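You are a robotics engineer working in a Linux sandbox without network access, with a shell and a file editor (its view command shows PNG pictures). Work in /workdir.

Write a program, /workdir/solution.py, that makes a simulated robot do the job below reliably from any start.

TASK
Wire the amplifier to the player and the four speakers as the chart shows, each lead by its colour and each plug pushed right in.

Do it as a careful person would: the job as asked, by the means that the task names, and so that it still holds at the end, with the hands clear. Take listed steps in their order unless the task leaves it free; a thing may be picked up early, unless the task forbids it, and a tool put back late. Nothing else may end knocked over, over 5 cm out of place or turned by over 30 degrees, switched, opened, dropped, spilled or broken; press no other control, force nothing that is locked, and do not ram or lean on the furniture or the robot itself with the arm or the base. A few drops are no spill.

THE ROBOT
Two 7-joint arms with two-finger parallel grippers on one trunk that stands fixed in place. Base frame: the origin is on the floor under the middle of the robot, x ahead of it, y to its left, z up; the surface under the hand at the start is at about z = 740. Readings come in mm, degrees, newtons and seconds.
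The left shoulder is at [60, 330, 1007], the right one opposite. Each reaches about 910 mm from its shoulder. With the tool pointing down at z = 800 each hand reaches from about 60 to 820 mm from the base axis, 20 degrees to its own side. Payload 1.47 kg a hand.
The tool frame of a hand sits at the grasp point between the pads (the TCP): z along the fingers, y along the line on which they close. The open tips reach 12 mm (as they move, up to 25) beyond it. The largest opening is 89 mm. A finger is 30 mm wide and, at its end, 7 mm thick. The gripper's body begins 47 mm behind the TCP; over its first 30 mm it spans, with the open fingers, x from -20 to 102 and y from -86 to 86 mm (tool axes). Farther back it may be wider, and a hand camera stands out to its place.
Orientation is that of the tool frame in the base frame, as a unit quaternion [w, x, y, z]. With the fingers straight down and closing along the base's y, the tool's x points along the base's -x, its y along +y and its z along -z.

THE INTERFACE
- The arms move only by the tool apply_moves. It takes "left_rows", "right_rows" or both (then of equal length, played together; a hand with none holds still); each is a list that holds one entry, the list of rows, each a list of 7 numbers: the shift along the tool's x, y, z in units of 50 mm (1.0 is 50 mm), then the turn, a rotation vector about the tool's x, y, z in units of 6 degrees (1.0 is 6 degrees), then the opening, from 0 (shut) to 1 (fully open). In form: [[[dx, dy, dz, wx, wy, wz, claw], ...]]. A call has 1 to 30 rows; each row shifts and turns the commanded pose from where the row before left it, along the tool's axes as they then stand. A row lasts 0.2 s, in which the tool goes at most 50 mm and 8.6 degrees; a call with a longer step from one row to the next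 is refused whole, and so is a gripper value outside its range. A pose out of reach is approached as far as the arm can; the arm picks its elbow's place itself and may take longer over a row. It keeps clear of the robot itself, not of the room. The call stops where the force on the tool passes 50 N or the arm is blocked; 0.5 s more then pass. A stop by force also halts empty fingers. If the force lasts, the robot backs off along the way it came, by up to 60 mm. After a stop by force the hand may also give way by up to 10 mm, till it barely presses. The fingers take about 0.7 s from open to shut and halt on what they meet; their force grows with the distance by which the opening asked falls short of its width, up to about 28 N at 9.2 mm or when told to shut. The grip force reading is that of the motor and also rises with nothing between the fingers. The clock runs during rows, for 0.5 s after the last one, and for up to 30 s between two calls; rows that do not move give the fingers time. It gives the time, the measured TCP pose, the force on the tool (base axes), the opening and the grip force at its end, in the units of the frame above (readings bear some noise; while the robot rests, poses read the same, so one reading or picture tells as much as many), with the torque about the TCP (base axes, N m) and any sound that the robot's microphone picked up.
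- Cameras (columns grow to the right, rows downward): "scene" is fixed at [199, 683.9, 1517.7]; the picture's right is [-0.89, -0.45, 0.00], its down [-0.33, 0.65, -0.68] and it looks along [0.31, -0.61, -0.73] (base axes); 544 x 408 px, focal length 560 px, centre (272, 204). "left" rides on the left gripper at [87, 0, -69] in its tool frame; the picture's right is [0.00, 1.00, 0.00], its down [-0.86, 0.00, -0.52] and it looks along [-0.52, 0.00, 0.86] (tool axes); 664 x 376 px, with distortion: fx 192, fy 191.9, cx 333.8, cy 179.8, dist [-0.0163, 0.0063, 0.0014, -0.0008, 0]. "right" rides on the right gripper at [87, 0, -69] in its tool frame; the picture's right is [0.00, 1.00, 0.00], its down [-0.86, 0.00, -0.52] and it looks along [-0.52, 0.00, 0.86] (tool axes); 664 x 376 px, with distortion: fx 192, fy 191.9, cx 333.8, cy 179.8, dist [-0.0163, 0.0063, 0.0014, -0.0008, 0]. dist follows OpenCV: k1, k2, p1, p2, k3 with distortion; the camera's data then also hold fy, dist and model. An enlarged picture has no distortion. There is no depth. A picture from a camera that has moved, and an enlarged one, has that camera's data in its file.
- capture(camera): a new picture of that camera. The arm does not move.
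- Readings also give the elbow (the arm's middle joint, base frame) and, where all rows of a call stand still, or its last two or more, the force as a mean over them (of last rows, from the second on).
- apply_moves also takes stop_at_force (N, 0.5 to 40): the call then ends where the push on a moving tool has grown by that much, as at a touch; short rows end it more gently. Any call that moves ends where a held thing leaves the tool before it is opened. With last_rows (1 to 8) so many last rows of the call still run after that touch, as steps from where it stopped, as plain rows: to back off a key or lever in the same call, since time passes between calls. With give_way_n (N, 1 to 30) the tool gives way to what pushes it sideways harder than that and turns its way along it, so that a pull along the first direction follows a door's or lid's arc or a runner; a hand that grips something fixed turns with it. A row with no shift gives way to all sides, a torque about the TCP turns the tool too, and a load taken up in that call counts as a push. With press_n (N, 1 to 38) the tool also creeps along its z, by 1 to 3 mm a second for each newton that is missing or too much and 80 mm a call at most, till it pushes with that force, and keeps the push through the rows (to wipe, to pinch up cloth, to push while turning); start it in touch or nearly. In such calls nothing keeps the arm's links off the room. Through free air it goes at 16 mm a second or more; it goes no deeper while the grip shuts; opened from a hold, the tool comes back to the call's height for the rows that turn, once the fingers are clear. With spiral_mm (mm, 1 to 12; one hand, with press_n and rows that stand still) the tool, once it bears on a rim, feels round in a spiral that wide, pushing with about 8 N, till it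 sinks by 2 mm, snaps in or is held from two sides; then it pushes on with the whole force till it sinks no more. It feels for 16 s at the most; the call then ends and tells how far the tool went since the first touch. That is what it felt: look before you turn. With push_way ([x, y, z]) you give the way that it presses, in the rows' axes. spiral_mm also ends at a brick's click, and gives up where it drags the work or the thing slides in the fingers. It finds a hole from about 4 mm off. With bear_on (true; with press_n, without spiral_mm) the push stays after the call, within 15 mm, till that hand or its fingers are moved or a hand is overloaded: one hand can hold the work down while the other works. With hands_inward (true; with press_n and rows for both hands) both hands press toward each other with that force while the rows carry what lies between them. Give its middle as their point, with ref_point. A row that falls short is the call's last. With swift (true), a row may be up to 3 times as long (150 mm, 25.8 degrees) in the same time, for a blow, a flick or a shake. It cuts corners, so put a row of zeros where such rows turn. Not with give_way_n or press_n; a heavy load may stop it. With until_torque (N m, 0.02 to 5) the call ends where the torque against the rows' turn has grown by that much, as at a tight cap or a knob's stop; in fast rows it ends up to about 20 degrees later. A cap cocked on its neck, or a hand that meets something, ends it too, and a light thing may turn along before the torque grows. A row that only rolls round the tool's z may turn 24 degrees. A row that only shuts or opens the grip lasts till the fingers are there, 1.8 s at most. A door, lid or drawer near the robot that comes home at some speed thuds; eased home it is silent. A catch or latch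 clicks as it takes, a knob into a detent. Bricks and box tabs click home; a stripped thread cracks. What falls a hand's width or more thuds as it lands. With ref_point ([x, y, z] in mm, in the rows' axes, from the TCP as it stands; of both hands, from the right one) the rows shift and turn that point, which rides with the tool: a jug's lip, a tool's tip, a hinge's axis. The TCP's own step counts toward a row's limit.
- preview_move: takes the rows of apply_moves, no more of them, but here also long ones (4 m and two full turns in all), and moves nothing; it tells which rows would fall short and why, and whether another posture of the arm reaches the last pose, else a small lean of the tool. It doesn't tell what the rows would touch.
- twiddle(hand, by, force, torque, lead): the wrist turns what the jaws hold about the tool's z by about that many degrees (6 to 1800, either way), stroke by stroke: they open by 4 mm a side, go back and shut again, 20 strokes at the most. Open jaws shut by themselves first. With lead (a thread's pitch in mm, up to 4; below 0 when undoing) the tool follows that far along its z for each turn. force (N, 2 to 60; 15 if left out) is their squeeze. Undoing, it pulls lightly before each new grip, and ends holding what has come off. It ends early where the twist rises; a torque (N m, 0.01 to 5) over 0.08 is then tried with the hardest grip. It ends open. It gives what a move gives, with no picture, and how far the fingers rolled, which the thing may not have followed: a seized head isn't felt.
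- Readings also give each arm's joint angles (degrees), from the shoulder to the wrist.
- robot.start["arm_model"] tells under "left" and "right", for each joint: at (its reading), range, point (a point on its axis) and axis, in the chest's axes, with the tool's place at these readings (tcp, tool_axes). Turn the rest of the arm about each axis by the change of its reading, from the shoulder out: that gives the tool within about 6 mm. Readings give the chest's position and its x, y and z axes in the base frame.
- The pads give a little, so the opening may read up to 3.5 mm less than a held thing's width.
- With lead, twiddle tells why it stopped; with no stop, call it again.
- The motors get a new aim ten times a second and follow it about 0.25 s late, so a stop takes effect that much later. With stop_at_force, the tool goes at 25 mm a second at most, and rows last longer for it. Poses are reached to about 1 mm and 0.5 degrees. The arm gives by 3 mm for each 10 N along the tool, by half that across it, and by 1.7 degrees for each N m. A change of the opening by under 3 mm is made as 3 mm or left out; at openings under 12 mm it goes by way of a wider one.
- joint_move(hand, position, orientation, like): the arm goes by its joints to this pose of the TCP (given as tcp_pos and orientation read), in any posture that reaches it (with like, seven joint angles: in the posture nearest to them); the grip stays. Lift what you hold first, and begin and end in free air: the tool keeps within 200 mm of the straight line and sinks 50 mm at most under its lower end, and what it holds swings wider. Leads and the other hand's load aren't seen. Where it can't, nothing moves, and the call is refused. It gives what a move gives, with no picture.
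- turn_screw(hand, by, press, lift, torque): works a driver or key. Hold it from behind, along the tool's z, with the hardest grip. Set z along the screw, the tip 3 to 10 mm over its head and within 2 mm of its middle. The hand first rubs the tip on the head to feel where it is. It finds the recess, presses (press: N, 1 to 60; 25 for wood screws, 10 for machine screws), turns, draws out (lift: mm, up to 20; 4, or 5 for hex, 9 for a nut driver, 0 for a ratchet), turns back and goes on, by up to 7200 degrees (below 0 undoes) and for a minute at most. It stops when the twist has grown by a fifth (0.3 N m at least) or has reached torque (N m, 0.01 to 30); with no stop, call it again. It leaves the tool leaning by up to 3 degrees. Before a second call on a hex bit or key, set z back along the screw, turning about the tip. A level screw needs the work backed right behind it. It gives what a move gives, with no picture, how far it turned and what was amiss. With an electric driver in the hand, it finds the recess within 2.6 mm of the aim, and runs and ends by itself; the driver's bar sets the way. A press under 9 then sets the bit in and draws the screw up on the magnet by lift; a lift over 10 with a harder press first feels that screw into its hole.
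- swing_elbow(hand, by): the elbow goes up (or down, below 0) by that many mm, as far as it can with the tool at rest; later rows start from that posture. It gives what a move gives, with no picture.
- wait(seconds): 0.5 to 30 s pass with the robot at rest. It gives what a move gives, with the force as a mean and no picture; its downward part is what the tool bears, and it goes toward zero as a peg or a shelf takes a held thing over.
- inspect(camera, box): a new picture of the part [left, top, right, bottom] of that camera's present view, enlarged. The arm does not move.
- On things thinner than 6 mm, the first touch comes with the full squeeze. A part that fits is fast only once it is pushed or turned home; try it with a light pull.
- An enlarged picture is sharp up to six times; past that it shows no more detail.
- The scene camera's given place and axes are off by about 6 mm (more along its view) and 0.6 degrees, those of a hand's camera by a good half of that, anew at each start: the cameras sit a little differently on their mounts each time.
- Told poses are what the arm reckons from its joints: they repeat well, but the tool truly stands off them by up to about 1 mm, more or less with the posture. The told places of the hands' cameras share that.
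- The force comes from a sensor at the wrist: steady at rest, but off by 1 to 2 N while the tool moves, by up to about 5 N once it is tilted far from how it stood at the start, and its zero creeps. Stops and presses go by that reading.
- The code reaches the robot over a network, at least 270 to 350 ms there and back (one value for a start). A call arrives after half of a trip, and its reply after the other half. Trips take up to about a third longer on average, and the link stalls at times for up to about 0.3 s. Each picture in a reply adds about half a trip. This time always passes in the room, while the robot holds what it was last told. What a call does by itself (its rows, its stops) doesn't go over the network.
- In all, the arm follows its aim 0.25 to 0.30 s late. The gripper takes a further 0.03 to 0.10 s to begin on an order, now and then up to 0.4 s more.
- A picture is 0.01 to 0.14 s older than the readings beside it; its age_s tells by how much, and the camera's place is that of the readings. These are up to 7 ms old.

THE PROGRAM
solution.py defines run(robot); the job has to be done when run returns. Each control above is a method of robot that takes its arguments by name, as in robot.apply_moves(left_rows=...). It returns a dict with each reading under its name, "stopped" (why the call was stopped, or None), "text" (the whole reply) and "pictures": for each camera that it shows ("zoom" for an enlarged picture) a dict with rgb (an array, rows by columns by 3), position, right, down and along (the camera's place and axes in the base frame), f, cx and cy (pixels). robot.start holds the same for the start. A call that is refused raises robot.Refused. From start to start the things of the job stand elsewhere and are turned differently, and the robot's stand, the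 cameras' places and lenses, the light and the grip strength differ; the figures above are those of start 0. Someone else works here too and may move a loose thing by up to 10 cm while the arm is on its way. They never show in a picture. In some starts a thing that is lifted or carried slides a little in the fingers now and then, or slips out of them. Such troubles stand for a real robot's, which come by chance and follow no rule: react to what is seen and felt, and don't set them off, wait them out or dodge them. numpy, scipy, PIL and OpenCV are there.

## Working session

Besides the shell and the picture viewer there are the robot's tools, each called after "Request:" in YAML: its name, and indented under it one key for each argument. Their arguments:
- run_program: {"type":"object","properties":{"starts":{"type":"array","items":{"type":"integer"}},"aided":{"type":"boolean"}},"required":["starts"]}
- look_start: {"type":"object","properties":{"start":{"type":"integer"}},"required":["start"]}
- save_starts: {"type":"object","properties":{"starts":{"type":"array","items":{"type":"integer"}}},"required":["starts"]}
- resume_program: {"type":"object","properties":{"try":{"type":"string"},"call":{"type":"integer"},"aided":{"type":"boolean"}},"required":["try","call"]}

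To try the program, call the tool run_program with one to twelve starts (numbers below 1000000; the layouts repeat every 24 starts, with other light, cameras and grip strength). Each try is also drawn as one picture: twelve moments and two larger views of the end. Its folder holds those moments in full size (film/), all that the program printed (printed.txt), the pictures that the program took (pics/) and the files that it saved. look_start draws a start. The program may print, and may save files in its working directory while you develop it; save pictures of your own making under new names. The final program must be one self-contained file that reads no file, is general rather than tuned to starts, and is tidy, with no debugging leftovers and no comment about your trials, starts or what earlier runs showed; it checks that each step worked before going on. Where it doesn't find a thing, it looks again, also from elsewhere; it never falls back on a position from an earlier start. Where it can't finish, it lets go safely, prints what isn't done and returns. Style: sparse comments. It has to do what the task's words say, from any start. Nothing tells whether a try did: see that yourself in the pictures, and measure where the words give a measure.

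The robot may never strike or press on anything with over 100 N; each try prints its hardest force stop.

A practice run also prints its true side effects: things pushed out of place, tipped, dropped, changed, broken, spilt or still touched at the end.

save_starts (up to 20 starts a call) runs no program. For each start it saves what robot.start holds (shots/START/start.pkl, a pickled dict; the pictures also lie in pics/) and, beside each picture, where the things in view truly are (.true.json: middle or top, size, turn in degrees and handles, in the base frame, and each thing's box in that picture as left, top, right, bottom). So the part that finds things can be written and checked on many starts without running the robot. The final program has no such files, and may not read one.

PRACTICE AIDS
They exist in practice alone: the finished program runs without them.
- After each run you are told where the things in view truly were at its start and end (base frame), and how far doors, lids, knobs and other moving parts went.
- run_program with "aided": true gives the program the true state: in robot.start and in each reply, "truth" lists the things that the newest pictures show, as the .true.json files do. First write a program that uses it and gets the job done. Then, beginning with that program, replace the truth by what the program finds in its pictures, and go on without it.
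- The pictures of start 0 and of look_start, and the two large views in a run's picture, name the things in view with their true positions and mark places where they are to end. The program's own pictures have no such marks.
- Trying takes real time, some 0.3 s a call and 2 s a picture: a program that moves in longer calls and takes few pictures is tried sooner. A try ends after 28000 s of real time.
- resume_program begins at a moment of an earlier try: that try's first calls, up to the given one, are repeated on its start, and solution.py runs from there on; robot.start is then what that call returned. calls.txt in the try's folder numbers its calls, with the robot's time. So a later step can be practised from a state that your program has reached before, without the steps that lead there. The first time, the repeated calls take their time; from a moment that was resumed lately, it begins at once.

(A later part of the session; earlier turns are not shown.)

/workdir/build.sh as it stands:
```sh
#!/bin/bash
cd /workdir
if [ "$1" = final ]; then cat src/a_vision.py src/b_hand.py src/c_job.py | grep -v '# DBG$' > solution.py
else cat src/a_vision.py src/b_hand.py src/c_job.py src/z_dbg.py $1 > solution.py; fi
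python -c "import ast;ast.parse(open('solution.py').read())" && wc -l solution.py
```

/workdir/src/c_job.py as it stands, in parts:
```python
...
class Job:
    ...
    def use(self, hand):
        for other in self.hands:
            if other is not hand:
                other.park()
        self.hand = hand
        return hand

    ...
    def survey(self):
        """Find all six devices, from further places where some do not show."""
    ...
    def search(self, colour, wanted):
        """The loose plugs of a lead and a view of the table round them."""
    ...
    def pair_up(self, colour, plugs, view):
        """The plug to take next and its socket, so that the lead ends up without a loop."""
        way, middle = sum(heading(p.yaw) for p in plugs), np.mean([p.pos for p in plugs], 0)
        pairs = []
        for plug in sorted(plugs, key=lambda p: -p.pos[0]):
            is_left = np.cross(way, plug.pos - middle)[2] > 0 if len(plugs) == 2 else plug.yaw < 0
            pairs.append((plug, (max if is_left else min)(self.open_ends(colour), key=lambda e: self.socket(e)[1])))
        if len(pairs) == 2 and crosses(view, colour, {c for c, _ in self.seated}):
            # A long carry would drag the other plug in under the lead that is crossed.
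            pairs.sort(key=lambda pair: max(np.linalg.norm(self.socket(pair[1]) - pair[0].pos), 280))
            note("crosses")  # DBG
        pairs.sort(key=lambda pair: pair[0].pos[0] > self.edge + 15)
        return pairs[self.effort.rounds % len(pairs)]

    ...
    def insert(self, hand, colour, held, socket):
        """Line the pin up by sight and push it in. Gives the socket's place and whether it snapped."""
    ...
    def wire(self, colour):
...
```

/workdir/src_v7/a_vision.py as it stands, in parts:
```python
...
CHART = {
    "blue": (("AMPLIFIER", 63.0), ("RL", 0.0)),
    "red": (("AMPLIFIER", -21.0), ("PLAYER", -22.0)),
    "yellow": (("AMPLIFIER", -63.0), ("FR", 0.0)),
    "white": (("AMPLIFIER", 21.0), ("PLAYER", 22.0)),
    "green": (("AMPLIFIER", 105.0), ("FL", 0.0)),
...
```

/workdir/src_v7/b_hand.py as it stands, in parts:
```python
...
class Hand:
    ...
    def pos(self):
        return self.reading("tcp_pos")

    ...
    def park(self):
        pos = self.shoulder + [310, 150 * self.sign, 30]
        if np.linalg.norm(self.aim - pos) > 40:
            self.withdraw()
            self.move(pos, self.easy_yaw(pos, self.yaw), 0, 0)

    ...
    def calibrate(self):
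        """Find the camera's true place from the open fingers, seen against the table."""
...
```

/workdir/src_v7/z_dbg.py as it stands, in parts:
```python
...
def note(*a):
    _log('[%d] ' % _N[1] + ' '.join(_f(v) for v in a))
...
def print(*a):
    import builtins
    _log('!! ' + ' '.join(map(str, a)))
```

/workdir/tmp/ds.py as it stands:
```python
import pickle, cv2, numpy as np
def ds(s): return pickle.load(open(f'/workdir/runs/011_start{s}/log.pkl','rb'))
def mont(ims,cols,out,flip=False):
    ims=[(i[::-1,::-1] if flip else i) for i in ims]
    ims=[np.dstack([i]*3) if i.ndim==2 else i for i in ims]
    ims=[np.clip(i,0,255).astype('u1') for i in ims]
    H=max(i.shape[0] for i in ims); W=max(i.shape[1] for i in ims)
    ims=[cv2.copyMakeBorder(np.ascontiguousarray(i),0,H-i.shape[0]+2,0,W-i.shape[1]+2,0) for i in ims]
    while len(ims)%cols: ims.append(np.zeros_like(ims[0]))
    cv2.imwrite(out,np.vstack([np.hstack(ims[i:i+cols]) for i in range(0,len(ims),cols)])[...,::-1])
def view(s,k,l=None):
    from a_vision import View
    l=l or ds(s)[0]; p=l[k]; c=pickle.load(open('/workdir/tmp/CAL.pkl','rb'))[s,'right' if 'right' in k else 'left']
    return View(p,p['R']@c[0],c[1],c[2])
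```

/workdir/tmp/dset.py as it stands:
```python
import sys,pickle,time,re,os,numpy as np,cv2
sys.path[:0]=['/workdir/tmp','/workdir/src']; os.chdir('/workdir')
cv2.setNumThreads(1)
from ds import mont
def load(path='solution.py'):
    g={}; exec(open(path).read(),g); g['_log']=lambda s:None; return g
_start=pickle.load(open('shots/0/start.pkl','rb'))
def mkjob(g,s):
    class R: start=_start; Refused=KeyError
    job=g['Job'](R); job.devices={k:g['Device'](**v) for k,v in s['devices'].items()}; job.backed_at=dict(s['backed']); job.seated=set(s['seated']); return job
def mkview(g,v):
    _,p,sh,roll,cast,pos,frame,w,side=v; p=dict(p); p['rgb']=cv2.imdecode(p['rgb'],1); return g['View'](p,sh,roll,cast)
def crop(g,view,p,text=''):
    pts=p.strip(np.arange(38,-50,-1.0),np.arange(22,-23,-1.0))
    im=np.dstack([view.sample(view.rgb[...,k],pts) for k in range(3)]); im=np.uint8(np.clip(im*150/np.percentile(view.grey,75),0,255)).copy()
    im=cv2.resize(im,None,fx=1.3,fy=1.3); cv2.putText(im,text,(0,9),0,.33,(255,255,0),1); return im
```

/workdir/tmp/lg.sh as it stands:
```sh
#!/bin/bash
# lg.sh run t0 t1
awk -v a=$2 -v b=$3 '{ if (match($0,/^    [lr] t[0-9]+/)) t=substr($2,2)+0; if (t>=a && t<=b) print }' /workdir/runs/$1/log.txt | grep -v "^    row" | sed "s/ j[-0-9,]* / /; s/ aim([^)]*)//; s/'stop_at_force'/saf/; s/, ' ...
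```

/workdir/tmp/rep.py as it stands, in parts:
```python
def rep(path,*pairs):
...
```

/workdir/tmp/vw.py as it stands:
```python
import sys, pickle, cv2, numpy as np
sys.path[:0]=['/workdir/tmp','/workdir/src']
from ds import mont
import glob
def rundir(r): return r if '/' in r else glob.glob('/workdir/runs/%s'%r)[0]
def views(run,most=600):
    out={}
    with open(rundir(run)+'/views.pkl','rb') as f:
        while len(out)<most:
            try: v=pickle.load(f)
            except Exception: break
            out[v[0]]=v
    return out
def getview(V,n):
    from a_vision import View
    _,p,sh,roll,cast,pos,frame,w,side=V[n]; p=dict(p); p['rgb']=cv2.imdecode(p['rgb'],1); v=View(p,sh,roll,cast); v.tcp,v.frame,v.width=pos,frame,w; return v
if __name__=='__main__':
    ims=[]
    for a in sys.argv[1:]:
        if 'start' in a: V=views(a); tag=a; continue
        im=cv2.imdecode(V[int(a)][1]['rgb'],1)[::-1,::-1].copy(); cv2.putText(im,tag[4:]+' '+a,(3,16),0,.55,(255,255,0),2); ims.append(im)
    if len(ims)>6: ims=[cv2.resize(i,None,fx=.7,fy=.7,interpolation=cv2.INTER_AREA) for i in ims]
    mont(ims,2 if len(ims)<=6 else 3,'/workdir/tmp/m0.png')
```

```bash
cd /workdir && cat > tmp/e_hook.py <<'E'

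class _R:
    def __init__(self, robot):
        self.r = robot
        pics = {k: robot.capture(camera=k)['pictures'][k] for k in ('left', 'right')}
        self.start = dict(robot.wait(seconds=0.5), pictures=pics, arm_model={'left': {'point': [[60.0, 330.0, 0.0]]}, 'right': {'point': [[60.0, -330.0, 0.0]]}})
    def __getattr__(self, k): return getattr(self.r, k)
def run(robot):
    if robot.start['time_s'] < 1: return Job(robot).run()
    global TIME_LIMIT
    TIME_LIMIT = robot.start['time_s'] + 600
    job = Job(_R(robot))
    for hand in job.hands[::-1]: job.use(hand).calibrate()
    job.survey()
    job.backed_at = {n: d.x for n, d in job.devices.items() if n == 'AMPLIFIER'}
    job.seated = {(c, e) for c in ('blue', 'red') for e in CHART[c]}
    if robot.start['time_s'] > 890: job.seated.add(('yellow', ('FR', 0.0)))
    job.wire('yellow')
    for h in job.hands: h.park()
    note("END", len(job.seated), 0)
E
./build.sh tmp/e_hook.py; awk '$2>815 && $2<832' runs/033_start115/calls.txt
```

```text
1649 solution.py
369 816.3 s apply_moves
370 816.6 s inspect
371 818.5 s apply_moves
372 818.8 s inspect
373 823.4 s apply_moves
374 827.0 s apply_moves
375 827.3 s inspect
376 828.0 s inspect
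377 830.3 s apply_moves
378 830.6 s inspect
```

Request:
resume_program:
  try: "033_start115"
  call: 425

```text
start 115: the program ran to its end; ended at 1308 s after 172 calls; force stops 0; side effects: none; picture: runs/034_start115/film.png
truly, at the start (base frame, mm): white audio lead middle [433.0, 240.0, 743.0]; white jack plug middle [453.0, 142.0, 746.0], turned -179.0 degrees; white jack plug middle [417.0, 142.0, 746.0], turned -179.0 degrees; red audio lead middle [533.0, -60.0, 743.0]; red jack plug middle [529.0, 42.0, 746.0], turned 30.0 degrees; red jack plug middle [498.0, 24.0, 746.0], turned -150.0 degrees; green audio lead middle [320.0, 242.0, 743.0]; green jack plug middle [369.0, 156.0, 746.0], turned -161.0 degrees; green jack plug middle [335.0, 144.0, 746.0], turned -161.0 degrees; blue audio lead middle [536.0, 305.0, 743.0]; blue jack plug middle [540.0, 207.0, 746.0], turned 173.0 degrees; blue jack plug middle [504.0, 212.0, 746.0], turned 173.0 degrees; yellow audio lead middle [420.0, -150.0, 745.0]; yellow jack plug middle [441.0, -41.0, 746.0], turned -3.0 degrees; yellow jack plug middle [412.0, -37.0, 746.0], turned -6.0 degrees; purple audio lead middle [406.0, -54.0, 742.0]
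truly, at the end (base frame, mm): white audio lead middle [433.0, 240.0, 743.0]; white jack plug middle [453.0, 142.0, 746.0], turned 2.0 degrees; white jack plug middle [417.0, 142.0, 746.0], turned -179.0 degrees; red audio lead middle [510.0, 21.0, 772.0]; red jack plug middle [574.0, 131.0, 785.0], turned -90.0 degrees; red jack plug middle [574.0, -87.0, 785.0], turned 83.0 degrees; green audio lead middle [318.0, 241.0, 743.0]; green jack plug middle [368.0, 156.0, 746.0], turned -158.0 degrees; green jack plug middle [335.0, 144.0, 746.0], turned -161.0 degrees; blue audio lead middle [492.0, 275.0, 769.0]; blue jack plug middle [574.0, 215.0, 785.0], turned -91.0 degrees; blue jack plug middle [574.0, 335.0, 785.0], turned -90.0 degrees; yellow audio lead middle [491.0, -45.0, 776.0]; yellow jack plug middle [574.0, 89.0, 785.0], turned 93.0 degrees; yellow jack plug middle [573.0, -184.0, 785.0], turned 90.0 degrees; purple audio lead middle [404.0, -55.0, 742.0]
```

```bash
cd /workdir; python tmp/sm.py '034_*' -f | cut -c1-260; grep -n "stretch\|pull (\|cable" runs/034_start115/log.txt | cut -c1-160
```

```text
== 034_start115
   cal0.51 cal0.60
  [985] yellow SSSSSS !!no loose yellow plug in sight(v11) R(F,None)
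  [1024] yellow SSSSSS !!no loose yellow plug in sight(v22) R(F,None)
  [1064] yellow SSSSSS TUG0.16/20.0 pull(-0.10,(478.3,-40.6,742.0))
  [1169] yellow S v47 ((361.6,-41.9,746.5),178.0,-4.3,0.83) g1.45 l (178.2,0.00,0,12,0,23) (direct,crowded) z0.55 h22.2/12.0 LAY0.80
  [1236] yellow S v55 ((444.6,41.0,744.5),72.8,0.72,0.76) g0.00 l (73.0,0.00,0,12,0,23) (direct) z0.00 h20.6/11.2 s-1.20 d4.3 SPIRAL10.4 d15.0 R(T,0.20) END [1307] 6
   attempts 5 lay 1
138:[1097] stretch 0.16 ((323.3,-148.9,742.0),-25.0,0.00,0.00) 20.0
139:[1097] pull (-0.10,(478.3,-40.6,742.0))
142:[1100] cable ((324.1,-147.1,742.0),-25.0,0.00,0.96)
```

Request:
resume_program:
  try: "033_start115"
  call: 374

```text
start 115: the program ran to its end; ended at 1470 s after 290 calls; force stops 0; side effects: none; picture: runs/035_start115/film.png
truly, at the start (base frame, mm): white audio lead middle [433.0, 240.0, 743.0]; white jack plug middle [453.0, 142.0, 746.0], turned -179.0 degrees; white jack plug middle [417.0, 142.0, 746.0], turned -179.0 degrees; red audio lead middle [533.0, -60.0, 743.0]; red jack plug middle [529.0, 42.0, 746.0], turned 30.0 degrees; red jack plug middle [498.0, 24.0, 746.0], turned -150.0 degrees; green audio lead middle [320.0, 242.0, 743.0]; green jack plug middle [369.0, 156.0, 746.0], turned -161.0 degrees; green jack plug middle [335.0, 144.0, 746.0], turned -161.0 degrees; blue audio lead middle [536.0, 305.0, 743.0]; blue jack plug middle [540.0, 207.0, 746.0], turned 173.0 degrees; blue jack plug middle [504.0, 212.0, 746.0], turned 173.0 degrees; yellow audio lead middle [420.0, -150.0, 745.0]; yellow jack plug middle [441.0, -41.0, 746.0], turned -3.0 degrees; yellow jack plug middle [412.0, -37.0, 746.0], turned -6.0 degrees; purple audio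 lead middle [406.0, -54.0, 742.0]
truly, at the end (base frame, mm): white audio lead middle [433.0, 240.0, 743.0]; white jack plug middle [453.0, 142.0, 746.0], turned 3.0 degrees; white jack plug middle [417.0, 142.0, 746.0], turned -179.0 degrees; red audio lead middle [488.0, 29.0, 772.0]; red jack plug middle [574.0, 125.0, 785.0], turned -90.0 degrees; red jack plug middle [563.0, -63.0, 785.0], turned 78.0 degrees; green audio lead middle [318.0, 241.0, 743.0]; green jack plug middle [368.0, 156.0, 746.0], turned -158.0 degrees; green jack plug middle [335.0, 144.0, 746.0], turned -161.0 degrees; blue audio lead middle [493.0, 272.0, 770.0]; blue jack plug middle [574.0, 209.0, 785.0], turned -91.0 degrees; blue jack plug middle [574.0, 335.0, 785.0], turned -90.0 degrees; yellow audio lead middle [446.0, 97.0, 760.0]; yellow jack plug middle [574.0, 83.0, 785.0], turned 88.0 degrees; yellow jack plug middle [457.0, -7.0, 748.0], turned -127.0 degrees; purple audio lead middle [406.0, -55.0, 742.0]
```

```bash
cd /workdir; python tmp/sm.py '035_*' -f | cut -c1-260; grep -v "^    [lr] t\|^    view" runs/035_start115/log.txt | grep -v "row (.*" | cut -c1-170 | head -120
```

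```text
== 035_start115
   cal0.48 cal0.60
  [878] yellow SS v10 ((290.6,-19.5,745.1),150.3,-2.11,0.80) g0.00 l (150.9,0.00,0,12,0,23) (direct) z0.00 h20.4/11.2 s-2.20 d9.1 d14.3 R(T,0.20)
  [952] yellow S v20 ((551.3,50.9,745.5),-1.86,-1.49,0.80) g1.02 r (-2.12,0.00,9,12,0,18) (direct) z0.00 h23.0/11.6 LAY1.52
  [1010] yellow S v28 ((525.9,5.9,744.7),40.9,0.46,0.78) g0.17 r (40.7,0.00,0,8,0,23) (direct) z0.00 h20.2/11.6 LAY1.60 !!the right hand was held up(v30) slid:PLA push:PLA R(F,None)
  [1168] yellow S TUG0.88/110.0 pull(0.27,(492.6,135.6,742.0))
  [1220] yellow S v52 ((524.5,27.8,746.4),-8.2,-3.4,0.83) g2.15 l (-7.9,0.00,0,-8,0,23) (covered) z0.01 h20.7/11.2 LAY3.6
  [1271] yellow S v60 ((521.7,-9.3,745.7),-15.5,-5.4,0.81) g1.86 r (-17.2,0.00,0,8,0,23) (direct,crowded) z0.90 h22.5/11.2 LAY1.29 !!the right hand was held up(v62) slid:PLA push:PLA R(F,None)
  [1403] yellow S TUG0.92/115.0 pull(0.31,(360.1,104.7,742.0)) END [1469] 5
   attempts 7 lay 4
[840] calibrated right ((-2.44,2.02,-2.31),(0,0,-0.24),(1.01,1.02,0.98),0.48)
[847] calibrated left ((2.96,-1.75,-0.81),(0,0,0.07),(0.98,1.01,1.01),0.60)
[851] survey AMPLIFIER(584.0,147.6,-0.21,0.86) RL(582.4,335.9,0.01,0.94) FL(582.4,425.2,-0.21,0.92)
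[856] survey AMPLIFIER(584.3,147.5,-0.11,0.91) PLAYER(584.0,-64.5,0.23,0.86) RL(583.1,335.8,-0.01,0.93) FR(581.8,-180.3,-0.03,0.90)
[866] survey PLAYER(584.2,-63.3,0.31,0.88) RR(583.2,-275.1,0.04,0.92) FR(583.0,-182.2,0.02,0.94)
[878] search yellow (((437.3,46.5),84.0,1.02),((294.3,-20.5),154.0,0.50))
[881] search yellow (((288.3,-17.5),154.0,1.03),((436.3,42.5),80.0,1.03))
[884] locate AMPLIFIER (584.3,146.2,0.03) 0.89
[884] grip 0.00 left (154.0,0.00,0,12,0,23) (direct) z0.00
[898] measure yellow (288.3,-17.5,746.0) (289.3,-18.5,746.0) ((290.6,-19.5,745.1),150.3,-2.11,0.80)
[898] grip 0.00 left (150.9,0.00,0,12,0,23) (direct) z0.00
[911] held (-11.6,0.00,20.4) 11.2
[929] sight (-2.18,-2.21,0.00) 0.46 slip -2.20 0.79
[934] depth 9.1
[936] depth 14.3 -1.03
[946] stirred 0.21
[946] gap yellow 0.20 0.54 1.00 ring (1.37,0.95,0.00) 0.45
[946] RESULT yellow (AMPLIFIER,-63.0) True 0.20
[952] search yellow (((551.3,49.5),0.00,1.00))
[959] locate FR (583.7,-182.8,0.17) 0.95
[959] grip 1.02 right (0.00,0.00,9,12,0,18) (direct) z0.00
[964] measure yellow (551.3,49.5,746.0) (553.3,50.5,746.0) ((551.3,50.9,745.5),-1.86,-1.49,0.80)
[964] grip 1.02 right (-2.12,0.00,9,12,0,18) (direct) z0.00
[976] held (-10.8,0.00,23.0) 11.6
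[976] lay down 1.52 (450.6,-24.0,769.0) 0.00
[998] stirred 0.00
[1010] search yellow (((525.3,6.5),40.0,1.03))
[1018] locate FR (583.8,-182.8,0.26) 0.95
[1018] grip 0.07 right (40.0,0.00,0,12,0,23) (direct) z0.00
[1024] measure yellow (525.3,6.5,746.0) (524.3,3.5,746.0) ((525.9,5.9,744.7),40.9,0.46,0.78)
[1024] grip 0.17 right (40.7,0.00,0,8,0,23) (direct) z0.00
[1036] held (-7.2,0.00,20.2) 11.6
[1045] lay down 1.60 (443.5,-24.4,766.2) -0.00
[1064] stirred 0.00
!! Setback: the right hand was held up
[1082] locate PLAYER None 0
[1089] survey AMPLIFIER(584.5,147.6,-0.19,0.86) RL(582.8,336.0,-0.16,0.95) FL(583.0,425.2,0.14,0.92)
[1093] survey AMPLIFIER(583.6,147.5,-0.25,0.90) PLAYER(515.4,-34.4,-24.5,0.89) RL(582.1,335.2,0.02,0.93) FR(580.8,-179.8,0.07,0.91)
[1102] survey PLAYER(515.4,-33.3,-24.6,0.92) RR(583.0,-275.0,-0.12,0.95) FR(582.7,-182.2,-0.05,0.95)
[1107] locate PLAYER (516.3,-33.5,-24.3) 0.86
[1107] slide PLAYER ((516.3,-33.5,-24.3),(516.3,-33.5,-24.3),(516.3,-53.5,0.00)) (((552.8,-50.0,807.0),-294.3),((552.8,-50.0,807.0),-294.3),((556.3,-53.5,807.0),-270.0)) 
[1138] locate PLAYER (515.3,-53.5,0.83) 0.85
[1152] pushed PLAYER 585.1 True
[1158] gap yellow -2.20 0.59 0.00 ring (1.54,-1.68,0.00) 0.45
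[1158] RESULT yellow (FR,0.00) False None
[1168] search yellow (((513.1,-54.5),24.0,0.89))
[1170] stretch 0.88 ((443.5,17.3,742.0),151.5,0.00,0.00) 110.0
[1170] pull (0.27,(492.6,135.6,742.0))
[1178] cable ((442.0,14.7,742.0),146.5,0.00,0.93)
[1209] stirred 0.00
[1220] search yellow (((526.1,26.5),-10.0,0.97))
[1227] locate FR (583.5,-182.8,0.18) 0.96
[1227] grip 0.07 right (-10.0,0.00,0,12,0,23) (direct) z0.00
[1233] measure yellow (526.1,26.5,746.0) (526.1,27.5,746.0) ((524.5,27.8,746.4),-8.2,-3.4,0.83)
[1233] grip 2.15 left (-7.9,0.00,0,-8,0,23) (covered) z0.01
[1251] held (7.5,0.00,20.7) 11.2
[1251] lay down 3.6 (532.2,-18.1,766.7) -7.9
[1265] stirred 0.02
[1271] search yellow (((523.1,-11.5),-16.0,0.99))
[1277] locate FR (583.8,-183.1,0.17) 0.96
[1277] grip 0.00 right (-16.0,0.00,0,12,0,23) (direct) z0.00
[1282] measure yellow (523.1,-11.5,746.0) (524.1,-9.5,746.0) ((521.7,-9.3,745.7),-15.5,-5.4,0.81)
[1282] grip 1.86 right (-17.2,0.00,0,8,0,23) (direct,crowded) z0.90
[1294] held (-7.2,-0.00,22.5) 11.2
[1303] lay down 1.29 (440.0,-9.5,768.5) 0.00
[1324] stirred 0.00
!! Setback: the right hand was held up
[1340] locate PLAYER (546.7,-30.2,-20.5) 0.84
[1342] locate PLAYER (546.8,-30.2,-20.5) 0.86
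[1342] slide PLAYER ((546.8,-30.2,-20.5),(546.8,-30.2,-20.5),(546.8,-53.2,0.00)) (((584.3,-44.2,807.0),-290.5),((584.3,-44.2,807.0),-290.5),((586.8,-53.2,807.0),-270.0)) 
[1374] locate PLAYER (546.6,-53.0,0.43) 0.86
[1386] pushed PLAYER 585.4 True
[1393] gap yellow 13.6 0.66 0.01 ring (-0.08,-0.93,0.00) 0.43
[1393] RESULT yellow (FR,0.00) False None
[1403] search yellow (((468.4,-57.5),-26.0,0.78))
[1405] stretch 0.92 ((442.5,48.6,742.0),146.5,0.00,0.00) 115.0
[1405] pull (0.31,(360.1,104.7,742.0))
[1414] cable ((439.3,42.2,760.0),146.5,0.00,0.98)
[1445] stirred 67.4
[1449] stirred 67.2
[1465] stirred 0.00
[1469] END 5 0
```

View /workdir/runs/035_start115/film.png

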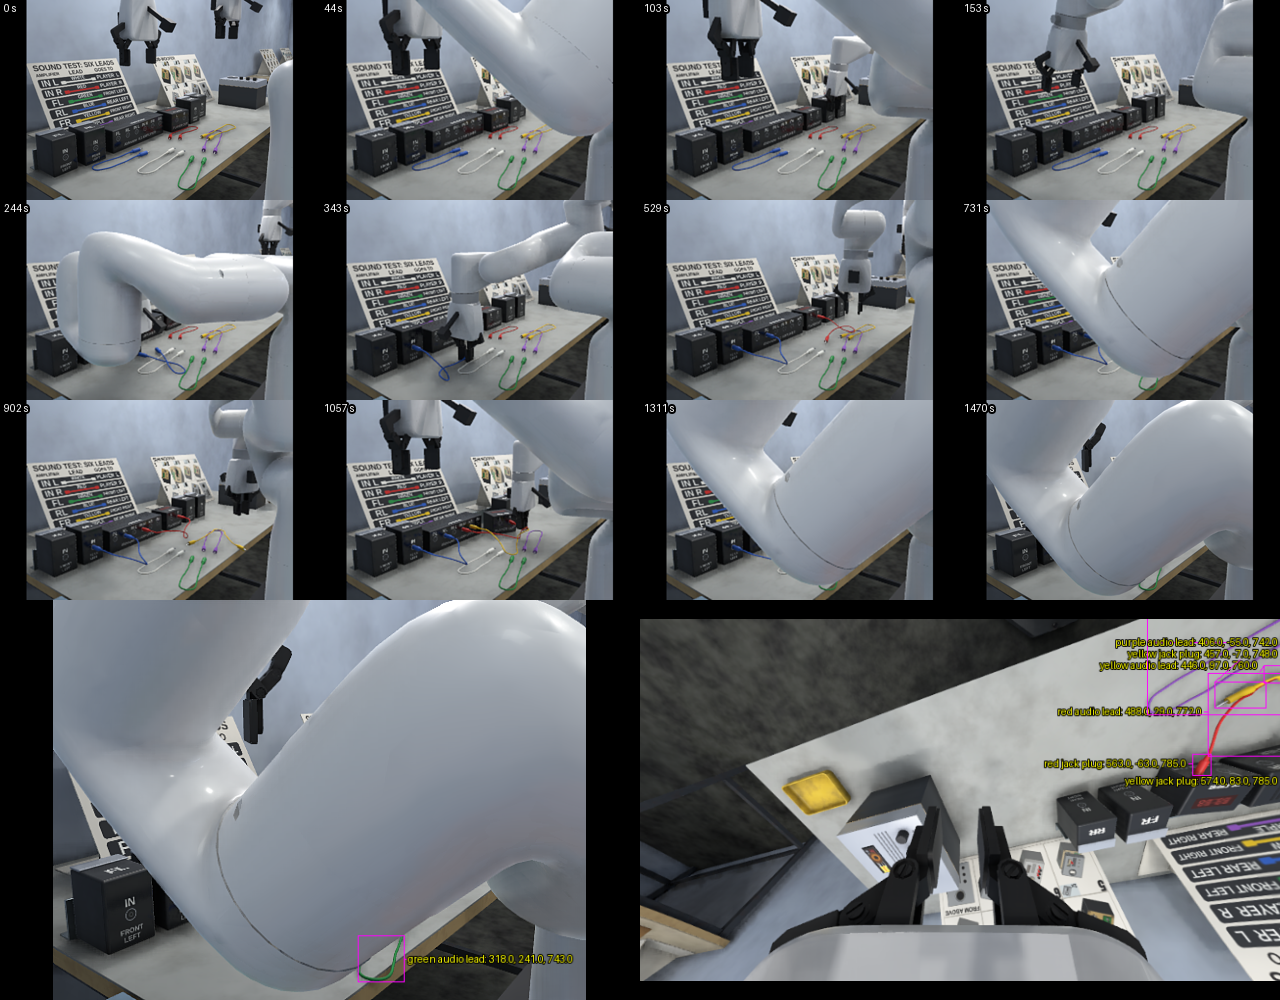

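```bash
cd /workdir && python tmp/vw.py 035_start115 8 17 25 49 57 $(grep -B1 "\[1403\] search" runs/035_start115/log.txt | head -1 | awk '{print $2}'); tmp/lg.sh 035_start115 895 1065 170 | grep -v "row (" | head -80
```

```text
    l t895 n2 yaw154/0/0 at(233.5,-85.7,949.6) F(0.00,0.00,-0.40) T(0.03,0.02,0.00) w29.6  
    l t897 n0 yaw154/-0/0 at(360.7,29.7,970.3) F(0.10,-0.10,-0.40) T(0.04,0.03,0.00) w29.6 JM 
    l t898 n4 yaw154/0/0 at(228.0,11.8,877.0) F(0.10,-0.10,-0.40) T(0.05,0.03,0.01) w29.6  
    view 10
[898] measure yellow (288.3,-17.5,746.0) (289.3,-18.5,746.0) ((290.6,-19.5,745.1),150.3,-2.11,0.80)
[898] grip 0.00 left (150.9,0.00,0,12,0,23) (direct) z0.00
    l t902 n2 yaw151/0/0 at(300.2,-24.6,878.2) F(0.10,0.00,-0.40) T(0.04,0.03,0.00) w22.8  
    l t908 n18 yaw151/0/0 at(300.6,-24.5,788.6) F(0.10,0.10,-0.40) T(0.02,0.03,0.01) w22.8 {saf: 5} 
    l t910 n8 yaw151/0/0 at(300.8,-24.8,766.3) F(0.20,0.10,-0.20) T(0.02,0.03,0.01) w22.8 {saf: 4} 
    l t911 n1 yaw151/0/0 at(300.8,-24.9,766.4) F(0.20,0.10,0.00) T(0.02,0.02,0.01) w11.2  
[911] held (-11.6,0.00,20.4) 11.2
    l t915 n14 yaw151/0/0 at(300.5,-24.3,835.2) F(0.20,0.10,-0.60) T(0.02,0.03,0.00) w11.2 {saf: 3.5} 
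    l t922 n50 yaw0/0/0 at(434.7,40.1,834.2) F(0.10,0.10,-0.60) T(0.01,0.03,0.00) w11.2 {saf: 3.5} 
    l t927 n50 yaw0/0/0 at(524.3,83.4,834.0) F(0.10,0.10,-0.40) T(0.02,0.03,0.00) w11.2 {saf: 3.5} 
    l t929 n7 yaw0/0/0 at(531.6,83.2,804.6) F(0.10,0.00,-0.30) T(0.03,0.02,0.01) w11.2 {saf: 3.5} 
    view 11
[929] sight (-2.18,-2.21,0.00) 0.46 slip -2.20 0.79
    l t931 n3 yaw0/0/0 at(541.4,81.6,805.4) F(0.10,0.30,-0.40) T(-0.02,0.03,0.00) w11.2  
    l t934 n10 yaw0/0/0 at(555.0,81.6,805.6) F(-9.3,4.1,3.7) T(0.07,0.06,0.14) w11.2 {'press_n': 10} 
[934] depth 9.1
    l t937 n9 yaw0/-0/0 at(560.5,82.5,805.9) F(-17.6,0.30,-0.10) T(0.00,0.44,0.09) w11.2 {'press_n': 20, 'give_way_n': 1.5, 'ref_point': [-11.584073181659218, 0.0, 20.377
[936] depth 14.3 -1.03
    l t939 n6 yaw-1/-1/-0 at(559.9,82.8,805.2) F(-3.9,-0.20,-0.90) T(0.01,0.20,0.02) w11.2 {'press_n': 1, 'give_way_n': 1} 
    l t941 n1 yaw-1/1/-0 at(559.9,82.9,805.2) F(0.10,0.00,-0.20) T(0.02,0.02,0.00) w24.1  
    l t944 n15 yaw-1/1/-0 at(559.7,83.9,880.4) F(0.40,0.30,-0.30) T(-0.01,0.06,0.00) w24.1 {saf: 2.5} 
    view 12
    l t946 n1 yaw-1/1/-0 at(559.8,83.8,880.4) F(0.20,0.10,-0.40) T(0.02,0.03,0.00) w88.8  
    view 13
[946] stirred 0.21
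    view 14
[946] gap yellow 0.20 0.54 1.00 ring (1.37,0.95,0.00) 0.45
[946] RESULT yellow (AMPLIFIER,-63.0) True 0.20
    l t949 n5 yaw0/22/0 at(491.4,76.4,1059.1) F(0.10,0.20,-1.20) T(0.00,-0.11,-0.01) w88.8  
    view 15
    view 16
    l t953 n5 yaw0/-10/0 at(443.1,11.9,959.7) F(0.70,-0.10,0.00) T(0.04,0.12,0.01) w88.8  
    view 17
[952] search yellow (((551.3,49.5),0.00,1.00))
    l t957 n11 yaw18/0/0 at(371.4,478.8,1035.9) F(0.30,0.10,-0.30) T(0.01,0.04,0.00) w88.8  
    r t960 n8 yaw0/15/0 at(537.9,-181.3,969.9) F(1.50,0.90,0.90) T(-0.14,0.24,-0.04) w88.8  
    view 18
[959] locate FR (583.7,-182.8,0.17) 0.95
[959] grip 1.02 right (0.00,0.00,9,12,0,18) (direct) z0.00
    r t962 n4 yaw0/0/0 at(570.4,-34.5,877.6) F(0.40,1.30,0.90) T(-0.18,0.07,0.00) w29.6  
    view 19
    r t964 n2 yaw0/0/0 at(580.7,50.4,878.6) F(0.90,1.40,0.80) T(-0.19,0.13,0.01) w29.6  
    view 20
[964] measure yellow (551.3,49.5,746.0) (553.3,50.5,746.0) ((551.3,50.9,745.5),-1.86,-1.49,0.80)
[964] grip 1.02 right (-2.12,0.00,9,12,0,18) (direct) z0.00
    r t968 n1 yaw-2/0/0 at(539.2,44.1,878.0) F(1.00,1.10,0.60) T(-0.17,0.14,0.00) w17.6  
    r t972 n18 yaw-2/0/9 at(539.2,44.3,789.1) F(1.00,0.80,0.70) T(-0.13,0.15,0.02) w17.6 {saf: 5} 
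    r t975 n8 yaw-2/0/9 at(540.4,47.7,768.7) F(1.10,1.00,0.70) T(-0.16,0.16,0.03) w17.6 {saf: 4} 
    r t976 n1 yaw-2/0/9 at(540.4,47.6,768.7) F(1.10,1.10,0.80) T(-0.18,0.17,0.03) w11.6  
[976] held (-10.8,0.00,23.0) 11.6
[976] lay down 1.52 (450.6,-24.0,769.0) 0.00
    r t981 n13 yaw-2/0/9 at(539.8,47.1,829.9) F(1.10,0.90,0.50) T(-0.15,0.15,0.02) w11.6 {saf: 3.5} 
    r t986 n23 yaw0/0/0 at(450.3,-23.9,830.5) F(1.20,1.00,0.70) T(-0.13,0.11,-0.01) w11.6 {saf: 3.5} 
    r t990 n16 yaw0/0/0 at(450.5,-24.4,769.9) F(1.20,1.00,0.90) T(-0.14,0.13,0.00) w11.6 {saf: 3} 
    r t991 n1 yaw0/0/0 at(450.5,-24.4,770.0) F(0.90,0.90,0.80) T(-0.15,0.12,0.00) w21.2  
    r t997 n22 yaw0/0/0 at(450.4,-24.1,877.9) F(1.00,1.20,0.60) T(-0.18,0.14,0.01) w21.2 {saf: 2.5} 
    view 21
    r t999 n1 yaw0/0/0 at(450.4,-24.2,877.6) F(0.90,1.30,0.70) T(-0.19,0.13,0.00) w88.8  
    view 22
[998] stirred 0.00
    r t1003 n11 yaw-18/0/0 at(368.4,-479.9,1038.3) F(0.90,1.10,0.50) T(-0.15,0.13,0.00) w88.8  
    l t1006 n10 yaw0/22/0 at(493.7,76.5,1060.8) F(0.00,0.00,-1.00) T(0.00,-0.11,-0.01) w88.8  
    view 23
    view 24
    l t1010 n5 yaw0/-10/0 at(464.5,49.8,960.9) F(0.40,0.10,0.00) T(0.01,0.08,-0.01) w88.8  
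    view 25
[1010] search yellow (((525.3,6.5),40.0,1.03))
    l t1015 n10 yaw18/0/0 at(370.6,479.7,1037.5) F(0.10,0.30,0.10) T(-0.03,0.02,-0.01) w88.8  
    r t1018 n8 yaw0/15/0 at(539.4,-183.6,969.0) F(1.10,1.10,0.60) T(-0.15,0.19,-0.03) w88.8  
    view 26
[1018] locate FR (583.8,-182.8,0.26) 0.95
[1018] grip 0.07 right (40.0,0.00,0,12,0,23) (direct) z0.00
    r t1021 n7 yaw40/0/0 at(486.5,83.9,876.6) F(0.90,0.90,0.50) T(-0.12,0.14,0.00) w29.6  
    view 27
    r t1024 n3 yaw40/0/0 at(576.3,50.6,878.0) F(1.00,0.80,0.70) T(-0.12,0.15,0.01) w29.6  
    view 28
```

View /workdir/tmp/m0.png

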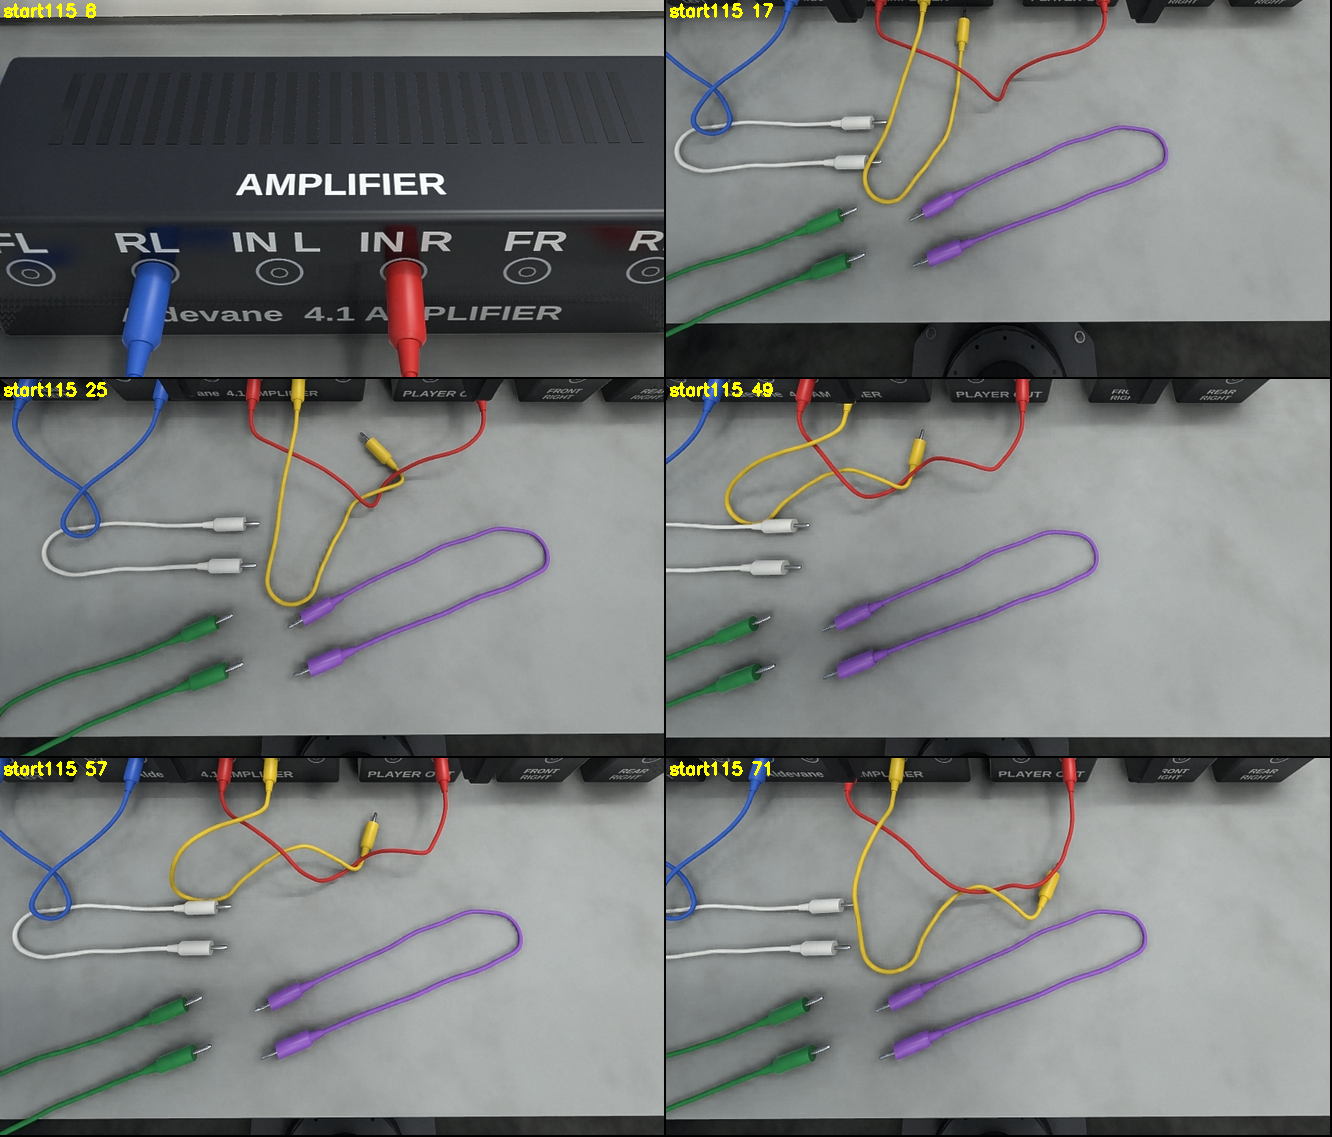

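```bash
cd /workdir && python - <<'E'
import sys; sys.path.insert(0,'tmp')
from rep import rep
rep('src/c_job.py',"""        pairs.sort(key=lambda pair: pair[0].pos[0] > self.edge + 15)
""","")
E
./build.sh; cat tmp/mkset.py; cat tmp/ds.py | head -40; ls runs | tr '\n' ' '; df -h . | tail -1
```

```text
1628 solution.py
import sys; sys.path[:0]=['tmp','src']
from gtest import *
import glob, os
def walk(run):
    V=vw.views(run,700)
    class R: start=pickle.load(open('shots/%d/start.pkl'%(int(run.split('start')[1])%24),'rb')); Refused=KeyError
    job=g['Job'](R); D=g['Device']
    L=open('runs/%s/log.txt'%run).read().split('\n')
    for i,l in enumerate(L):
        w=l.split()
        if len(w)>1 and w[1]=='survey':
            for m in re.finditer(r'([A-Z]+)\(([^)]*)\)',l): x,y,a,q=eval(m.group(2)); job.devices[m.group(1)]=D(m.group(1),x,y,a)
        if len(w)>1 and w[1]=='pushed': job.backed_at[w[2]]=float(w[3]); job.devices[w[2]].x=float(w[3]); job.devices[w[2]].yaw=0
        if len(w)>1 and w[1]=='locate' and w[3]!='None': job.devices[w[2]]=D(w[2],*eval(w[3]))
        if len(w)>1 and w[1]=='RESULT' and w[5]!='None':
            a,b=w[3][1:-1].split(','); job.seated.add((w[2],(a,float(b))))
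        if l.startswith('    view') and int(w[1]) in V:
            yield job,V,int(w[1]),L,i
if __name__=='__main__':
    S=[];M=[]
    for d in sorted(glob.glob('runs/02[046]_*')):
        run=os.path.basename(d)
        for job,V,n,L,i in walk(run):
            st=dict(run=run,n=n,devices={k:vars(v).copy() for k,v in job.devices.items()},backed=dict(job.backed_at),seated=set(job.seated))
            nx=L[i+1].split()
            if len(nx)>2 and nx[1]=='search': S.append(dict(st,colour=nx[2],v=V[n]))
            if len(nx)>2 and nx[1]=='measure':
                out=[l for l in L[i+2:i+16] if ' held ' in l or 'Setback' in l or ' stretch ' in l][:1]
                M.append(dict(st,colour=nx[2],v=[V[n-1],V[n]],line=L[i+1],out=out))
    pickle.dump((S,M),open('tmp/SET.pkl','wb')); print(len(S),len(M))
import pickle, cv2, numpy as np
def ds(s): return pickle.load(open(f'/workdir/runs/011_start{s}/log.pkl','rb'))
def mont(ims,cols,out,flip=False):
    ims=[(i[::-1,::-1] if flip else i) for i in ims]
    ims=[np.dstack([i]*3) if i.ndim==2 else i for i in ims]
    ims=[np.clip(i,0,255).astype('u1') for i in ims]
    H=max(i.shape[0] for i in ims); W=max(i.shape[1] for i in ims)
    ims=[cv2.copyMakeBorder(np.ascontiguousarray(i),0,H-i.shape[0]+2,0,W-i.shape[1]+2,0) for i in ims]
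    while len(ims)%cols: ims.append(np.zeros_like(ims[0]))
    cv2.imwrite(out,np.vstack([np.hstack(ims[i:i+cols]) for i in range(0,len(ims),cols)])[...,::-1])
def view(s,k,l=None):
    from a_vision import View
    l=l or ds(s)[0]; p=l[k]; c=pickle.load(open('/workdir/tmp/CAL.pkl','rb'))[s,'right' if 'right' in k else 'left']
    return View(p,p['R']@c[0],c[1],c[2])
003_start0 004_start0 005_start15 006_start3 007_start0 008_start0 009_start0 010_start6 011_start0 011_start1 011_start10 011_start11 011_start2 011_start3 011_start4 011_start5 011_start6 011_start7 011_start8 011_start9 012_start0 013_start0 014_start0 015_start0 015_start1 015_start10 015_start4 016_start1 017_start1 018_start4 019_start0 019_start1 019_start10 019_start4 020_start11 020_start12 020_start13 020_start14 020_start15 020_start2 020_start3 020_start5 020_start6 020_start7 020_start8 020_start9 021_start11 022_start7 023_start7 024_start16 024_start17 024_start18 024_start19 024_start20 024_start21 024_start22 024_start23 024_start25 024_start28 024_start31 024_start35 025_start21 026_start100 026_start101 026_start102 026_start103 026_start104 026_start105 026_start106 026_start107 026_start96 026_start97 026_start98 026_start99 027_start100 027_start103 027_start108 027_start109 027_start110 027_start111 027_start112 027_start113 027_start114 027_start115 027_start116 027_start117 028_start115 029_start115 030_start108 031_start108 032_start110 033_start108 033_start110 033_start115 033_start118 033_start119 033_start120 033_start121 033_start122 033_start123 033_start124 033_start125 033_start126 034_start115 035_start115 /dev/vda        252G   14G   68G  17% /
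```

```bash
cd /workdir && cat > tmp/mk2.py <<'E'
import sys; sys.path[:0]=['tmp','src']
from dset import *
import glob
def views(run):
    V={}; f=open('runs/%s/views.pkl'%run,'rb')
    while True:
        try: v=pickle.load(f)
        except EOFError: return V
        V[v[0]]=v
M=[]
for d in sorted(glob.glob('runs/02[0467]_*')+glob.glob('runs/03[35]_*')):
    run=os.path.basename(d); V=views(run); L=open(d+'/log.txt').read().split('\n')
    dev={};backed={};seated=set(); S=[]
    if run.startswith('035'):
        seated={('blue',('AMPLIFIER',63.0)),('blue',('RL',0.0)),('red',('AMPLIFIER',-21.0)),('red',('PLAYER',-22.0))}; backed={'AMPLIFIER':584.3}
    for i,l in enumerate(L):
        w=l.split()
        if len(w)<2: continue
        if w[0]=='view': n=int(w[1])
        if w[1]=='survey':
            for m in re.finditer(r'([A-Z]+)\(([^)]*)\)',l): x,y,a,q=eval(m.group(2)); dev[m.group(1)]=dict(name=m.group(1),x=x,y=y,yaw=a)
        if w[1]=='pushed': backed[w[2]]=float(w[3]); dev[w[2]]=dict(dev[w[2]],x=float(w[3]),yaw=0)
        if w[1]=='locate' and w[3]!='None': x,y,a=eval(w[3]); dev[w[2]]=dict(name=w[2],x=x,y=y,yaw=a)
        if w[1]=='RESULT' and w[5]!='None':
            a,b=w[3][1:-1].split(','); seated.add((w[2],(a,float(b))))
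        if w[1]=='search': S.append((n,l))
        if w[1]=='measure':
            rough=eval(w[3]); fit=eval(w[5])
            tn=[k for k,s in S if ('(%.1f,%.1f)'%rough[:2]) in s or ('(%.1f,%.2f)'%rough[:2]) in s]
            out=[]
            for m in L[i+1:]:
                if ' search ' in m: break
                if re.search(r'lay down|Setback|RESULT|stretch| held ',m): out.append(re.sub(r'^\[\d+\] ','',m)[:44])
            if tn: M.append(dict(run=run,n=tn[-1],t=w[0],devices=dict(dev),backed=dict(backed),seated=set(seated),colour=w[2],rough=rough,fit=fit,table=V[tn[-1]],close=V[n],out=out))
            S=[]
pickle.dump(M,open('tmp/M2.pkl','wb')); print(len(M))
E
time python tmp/mk2.py
```

```text
1132
real	0m7.743s
user	0m1.253s
sys	0m4.414s
```

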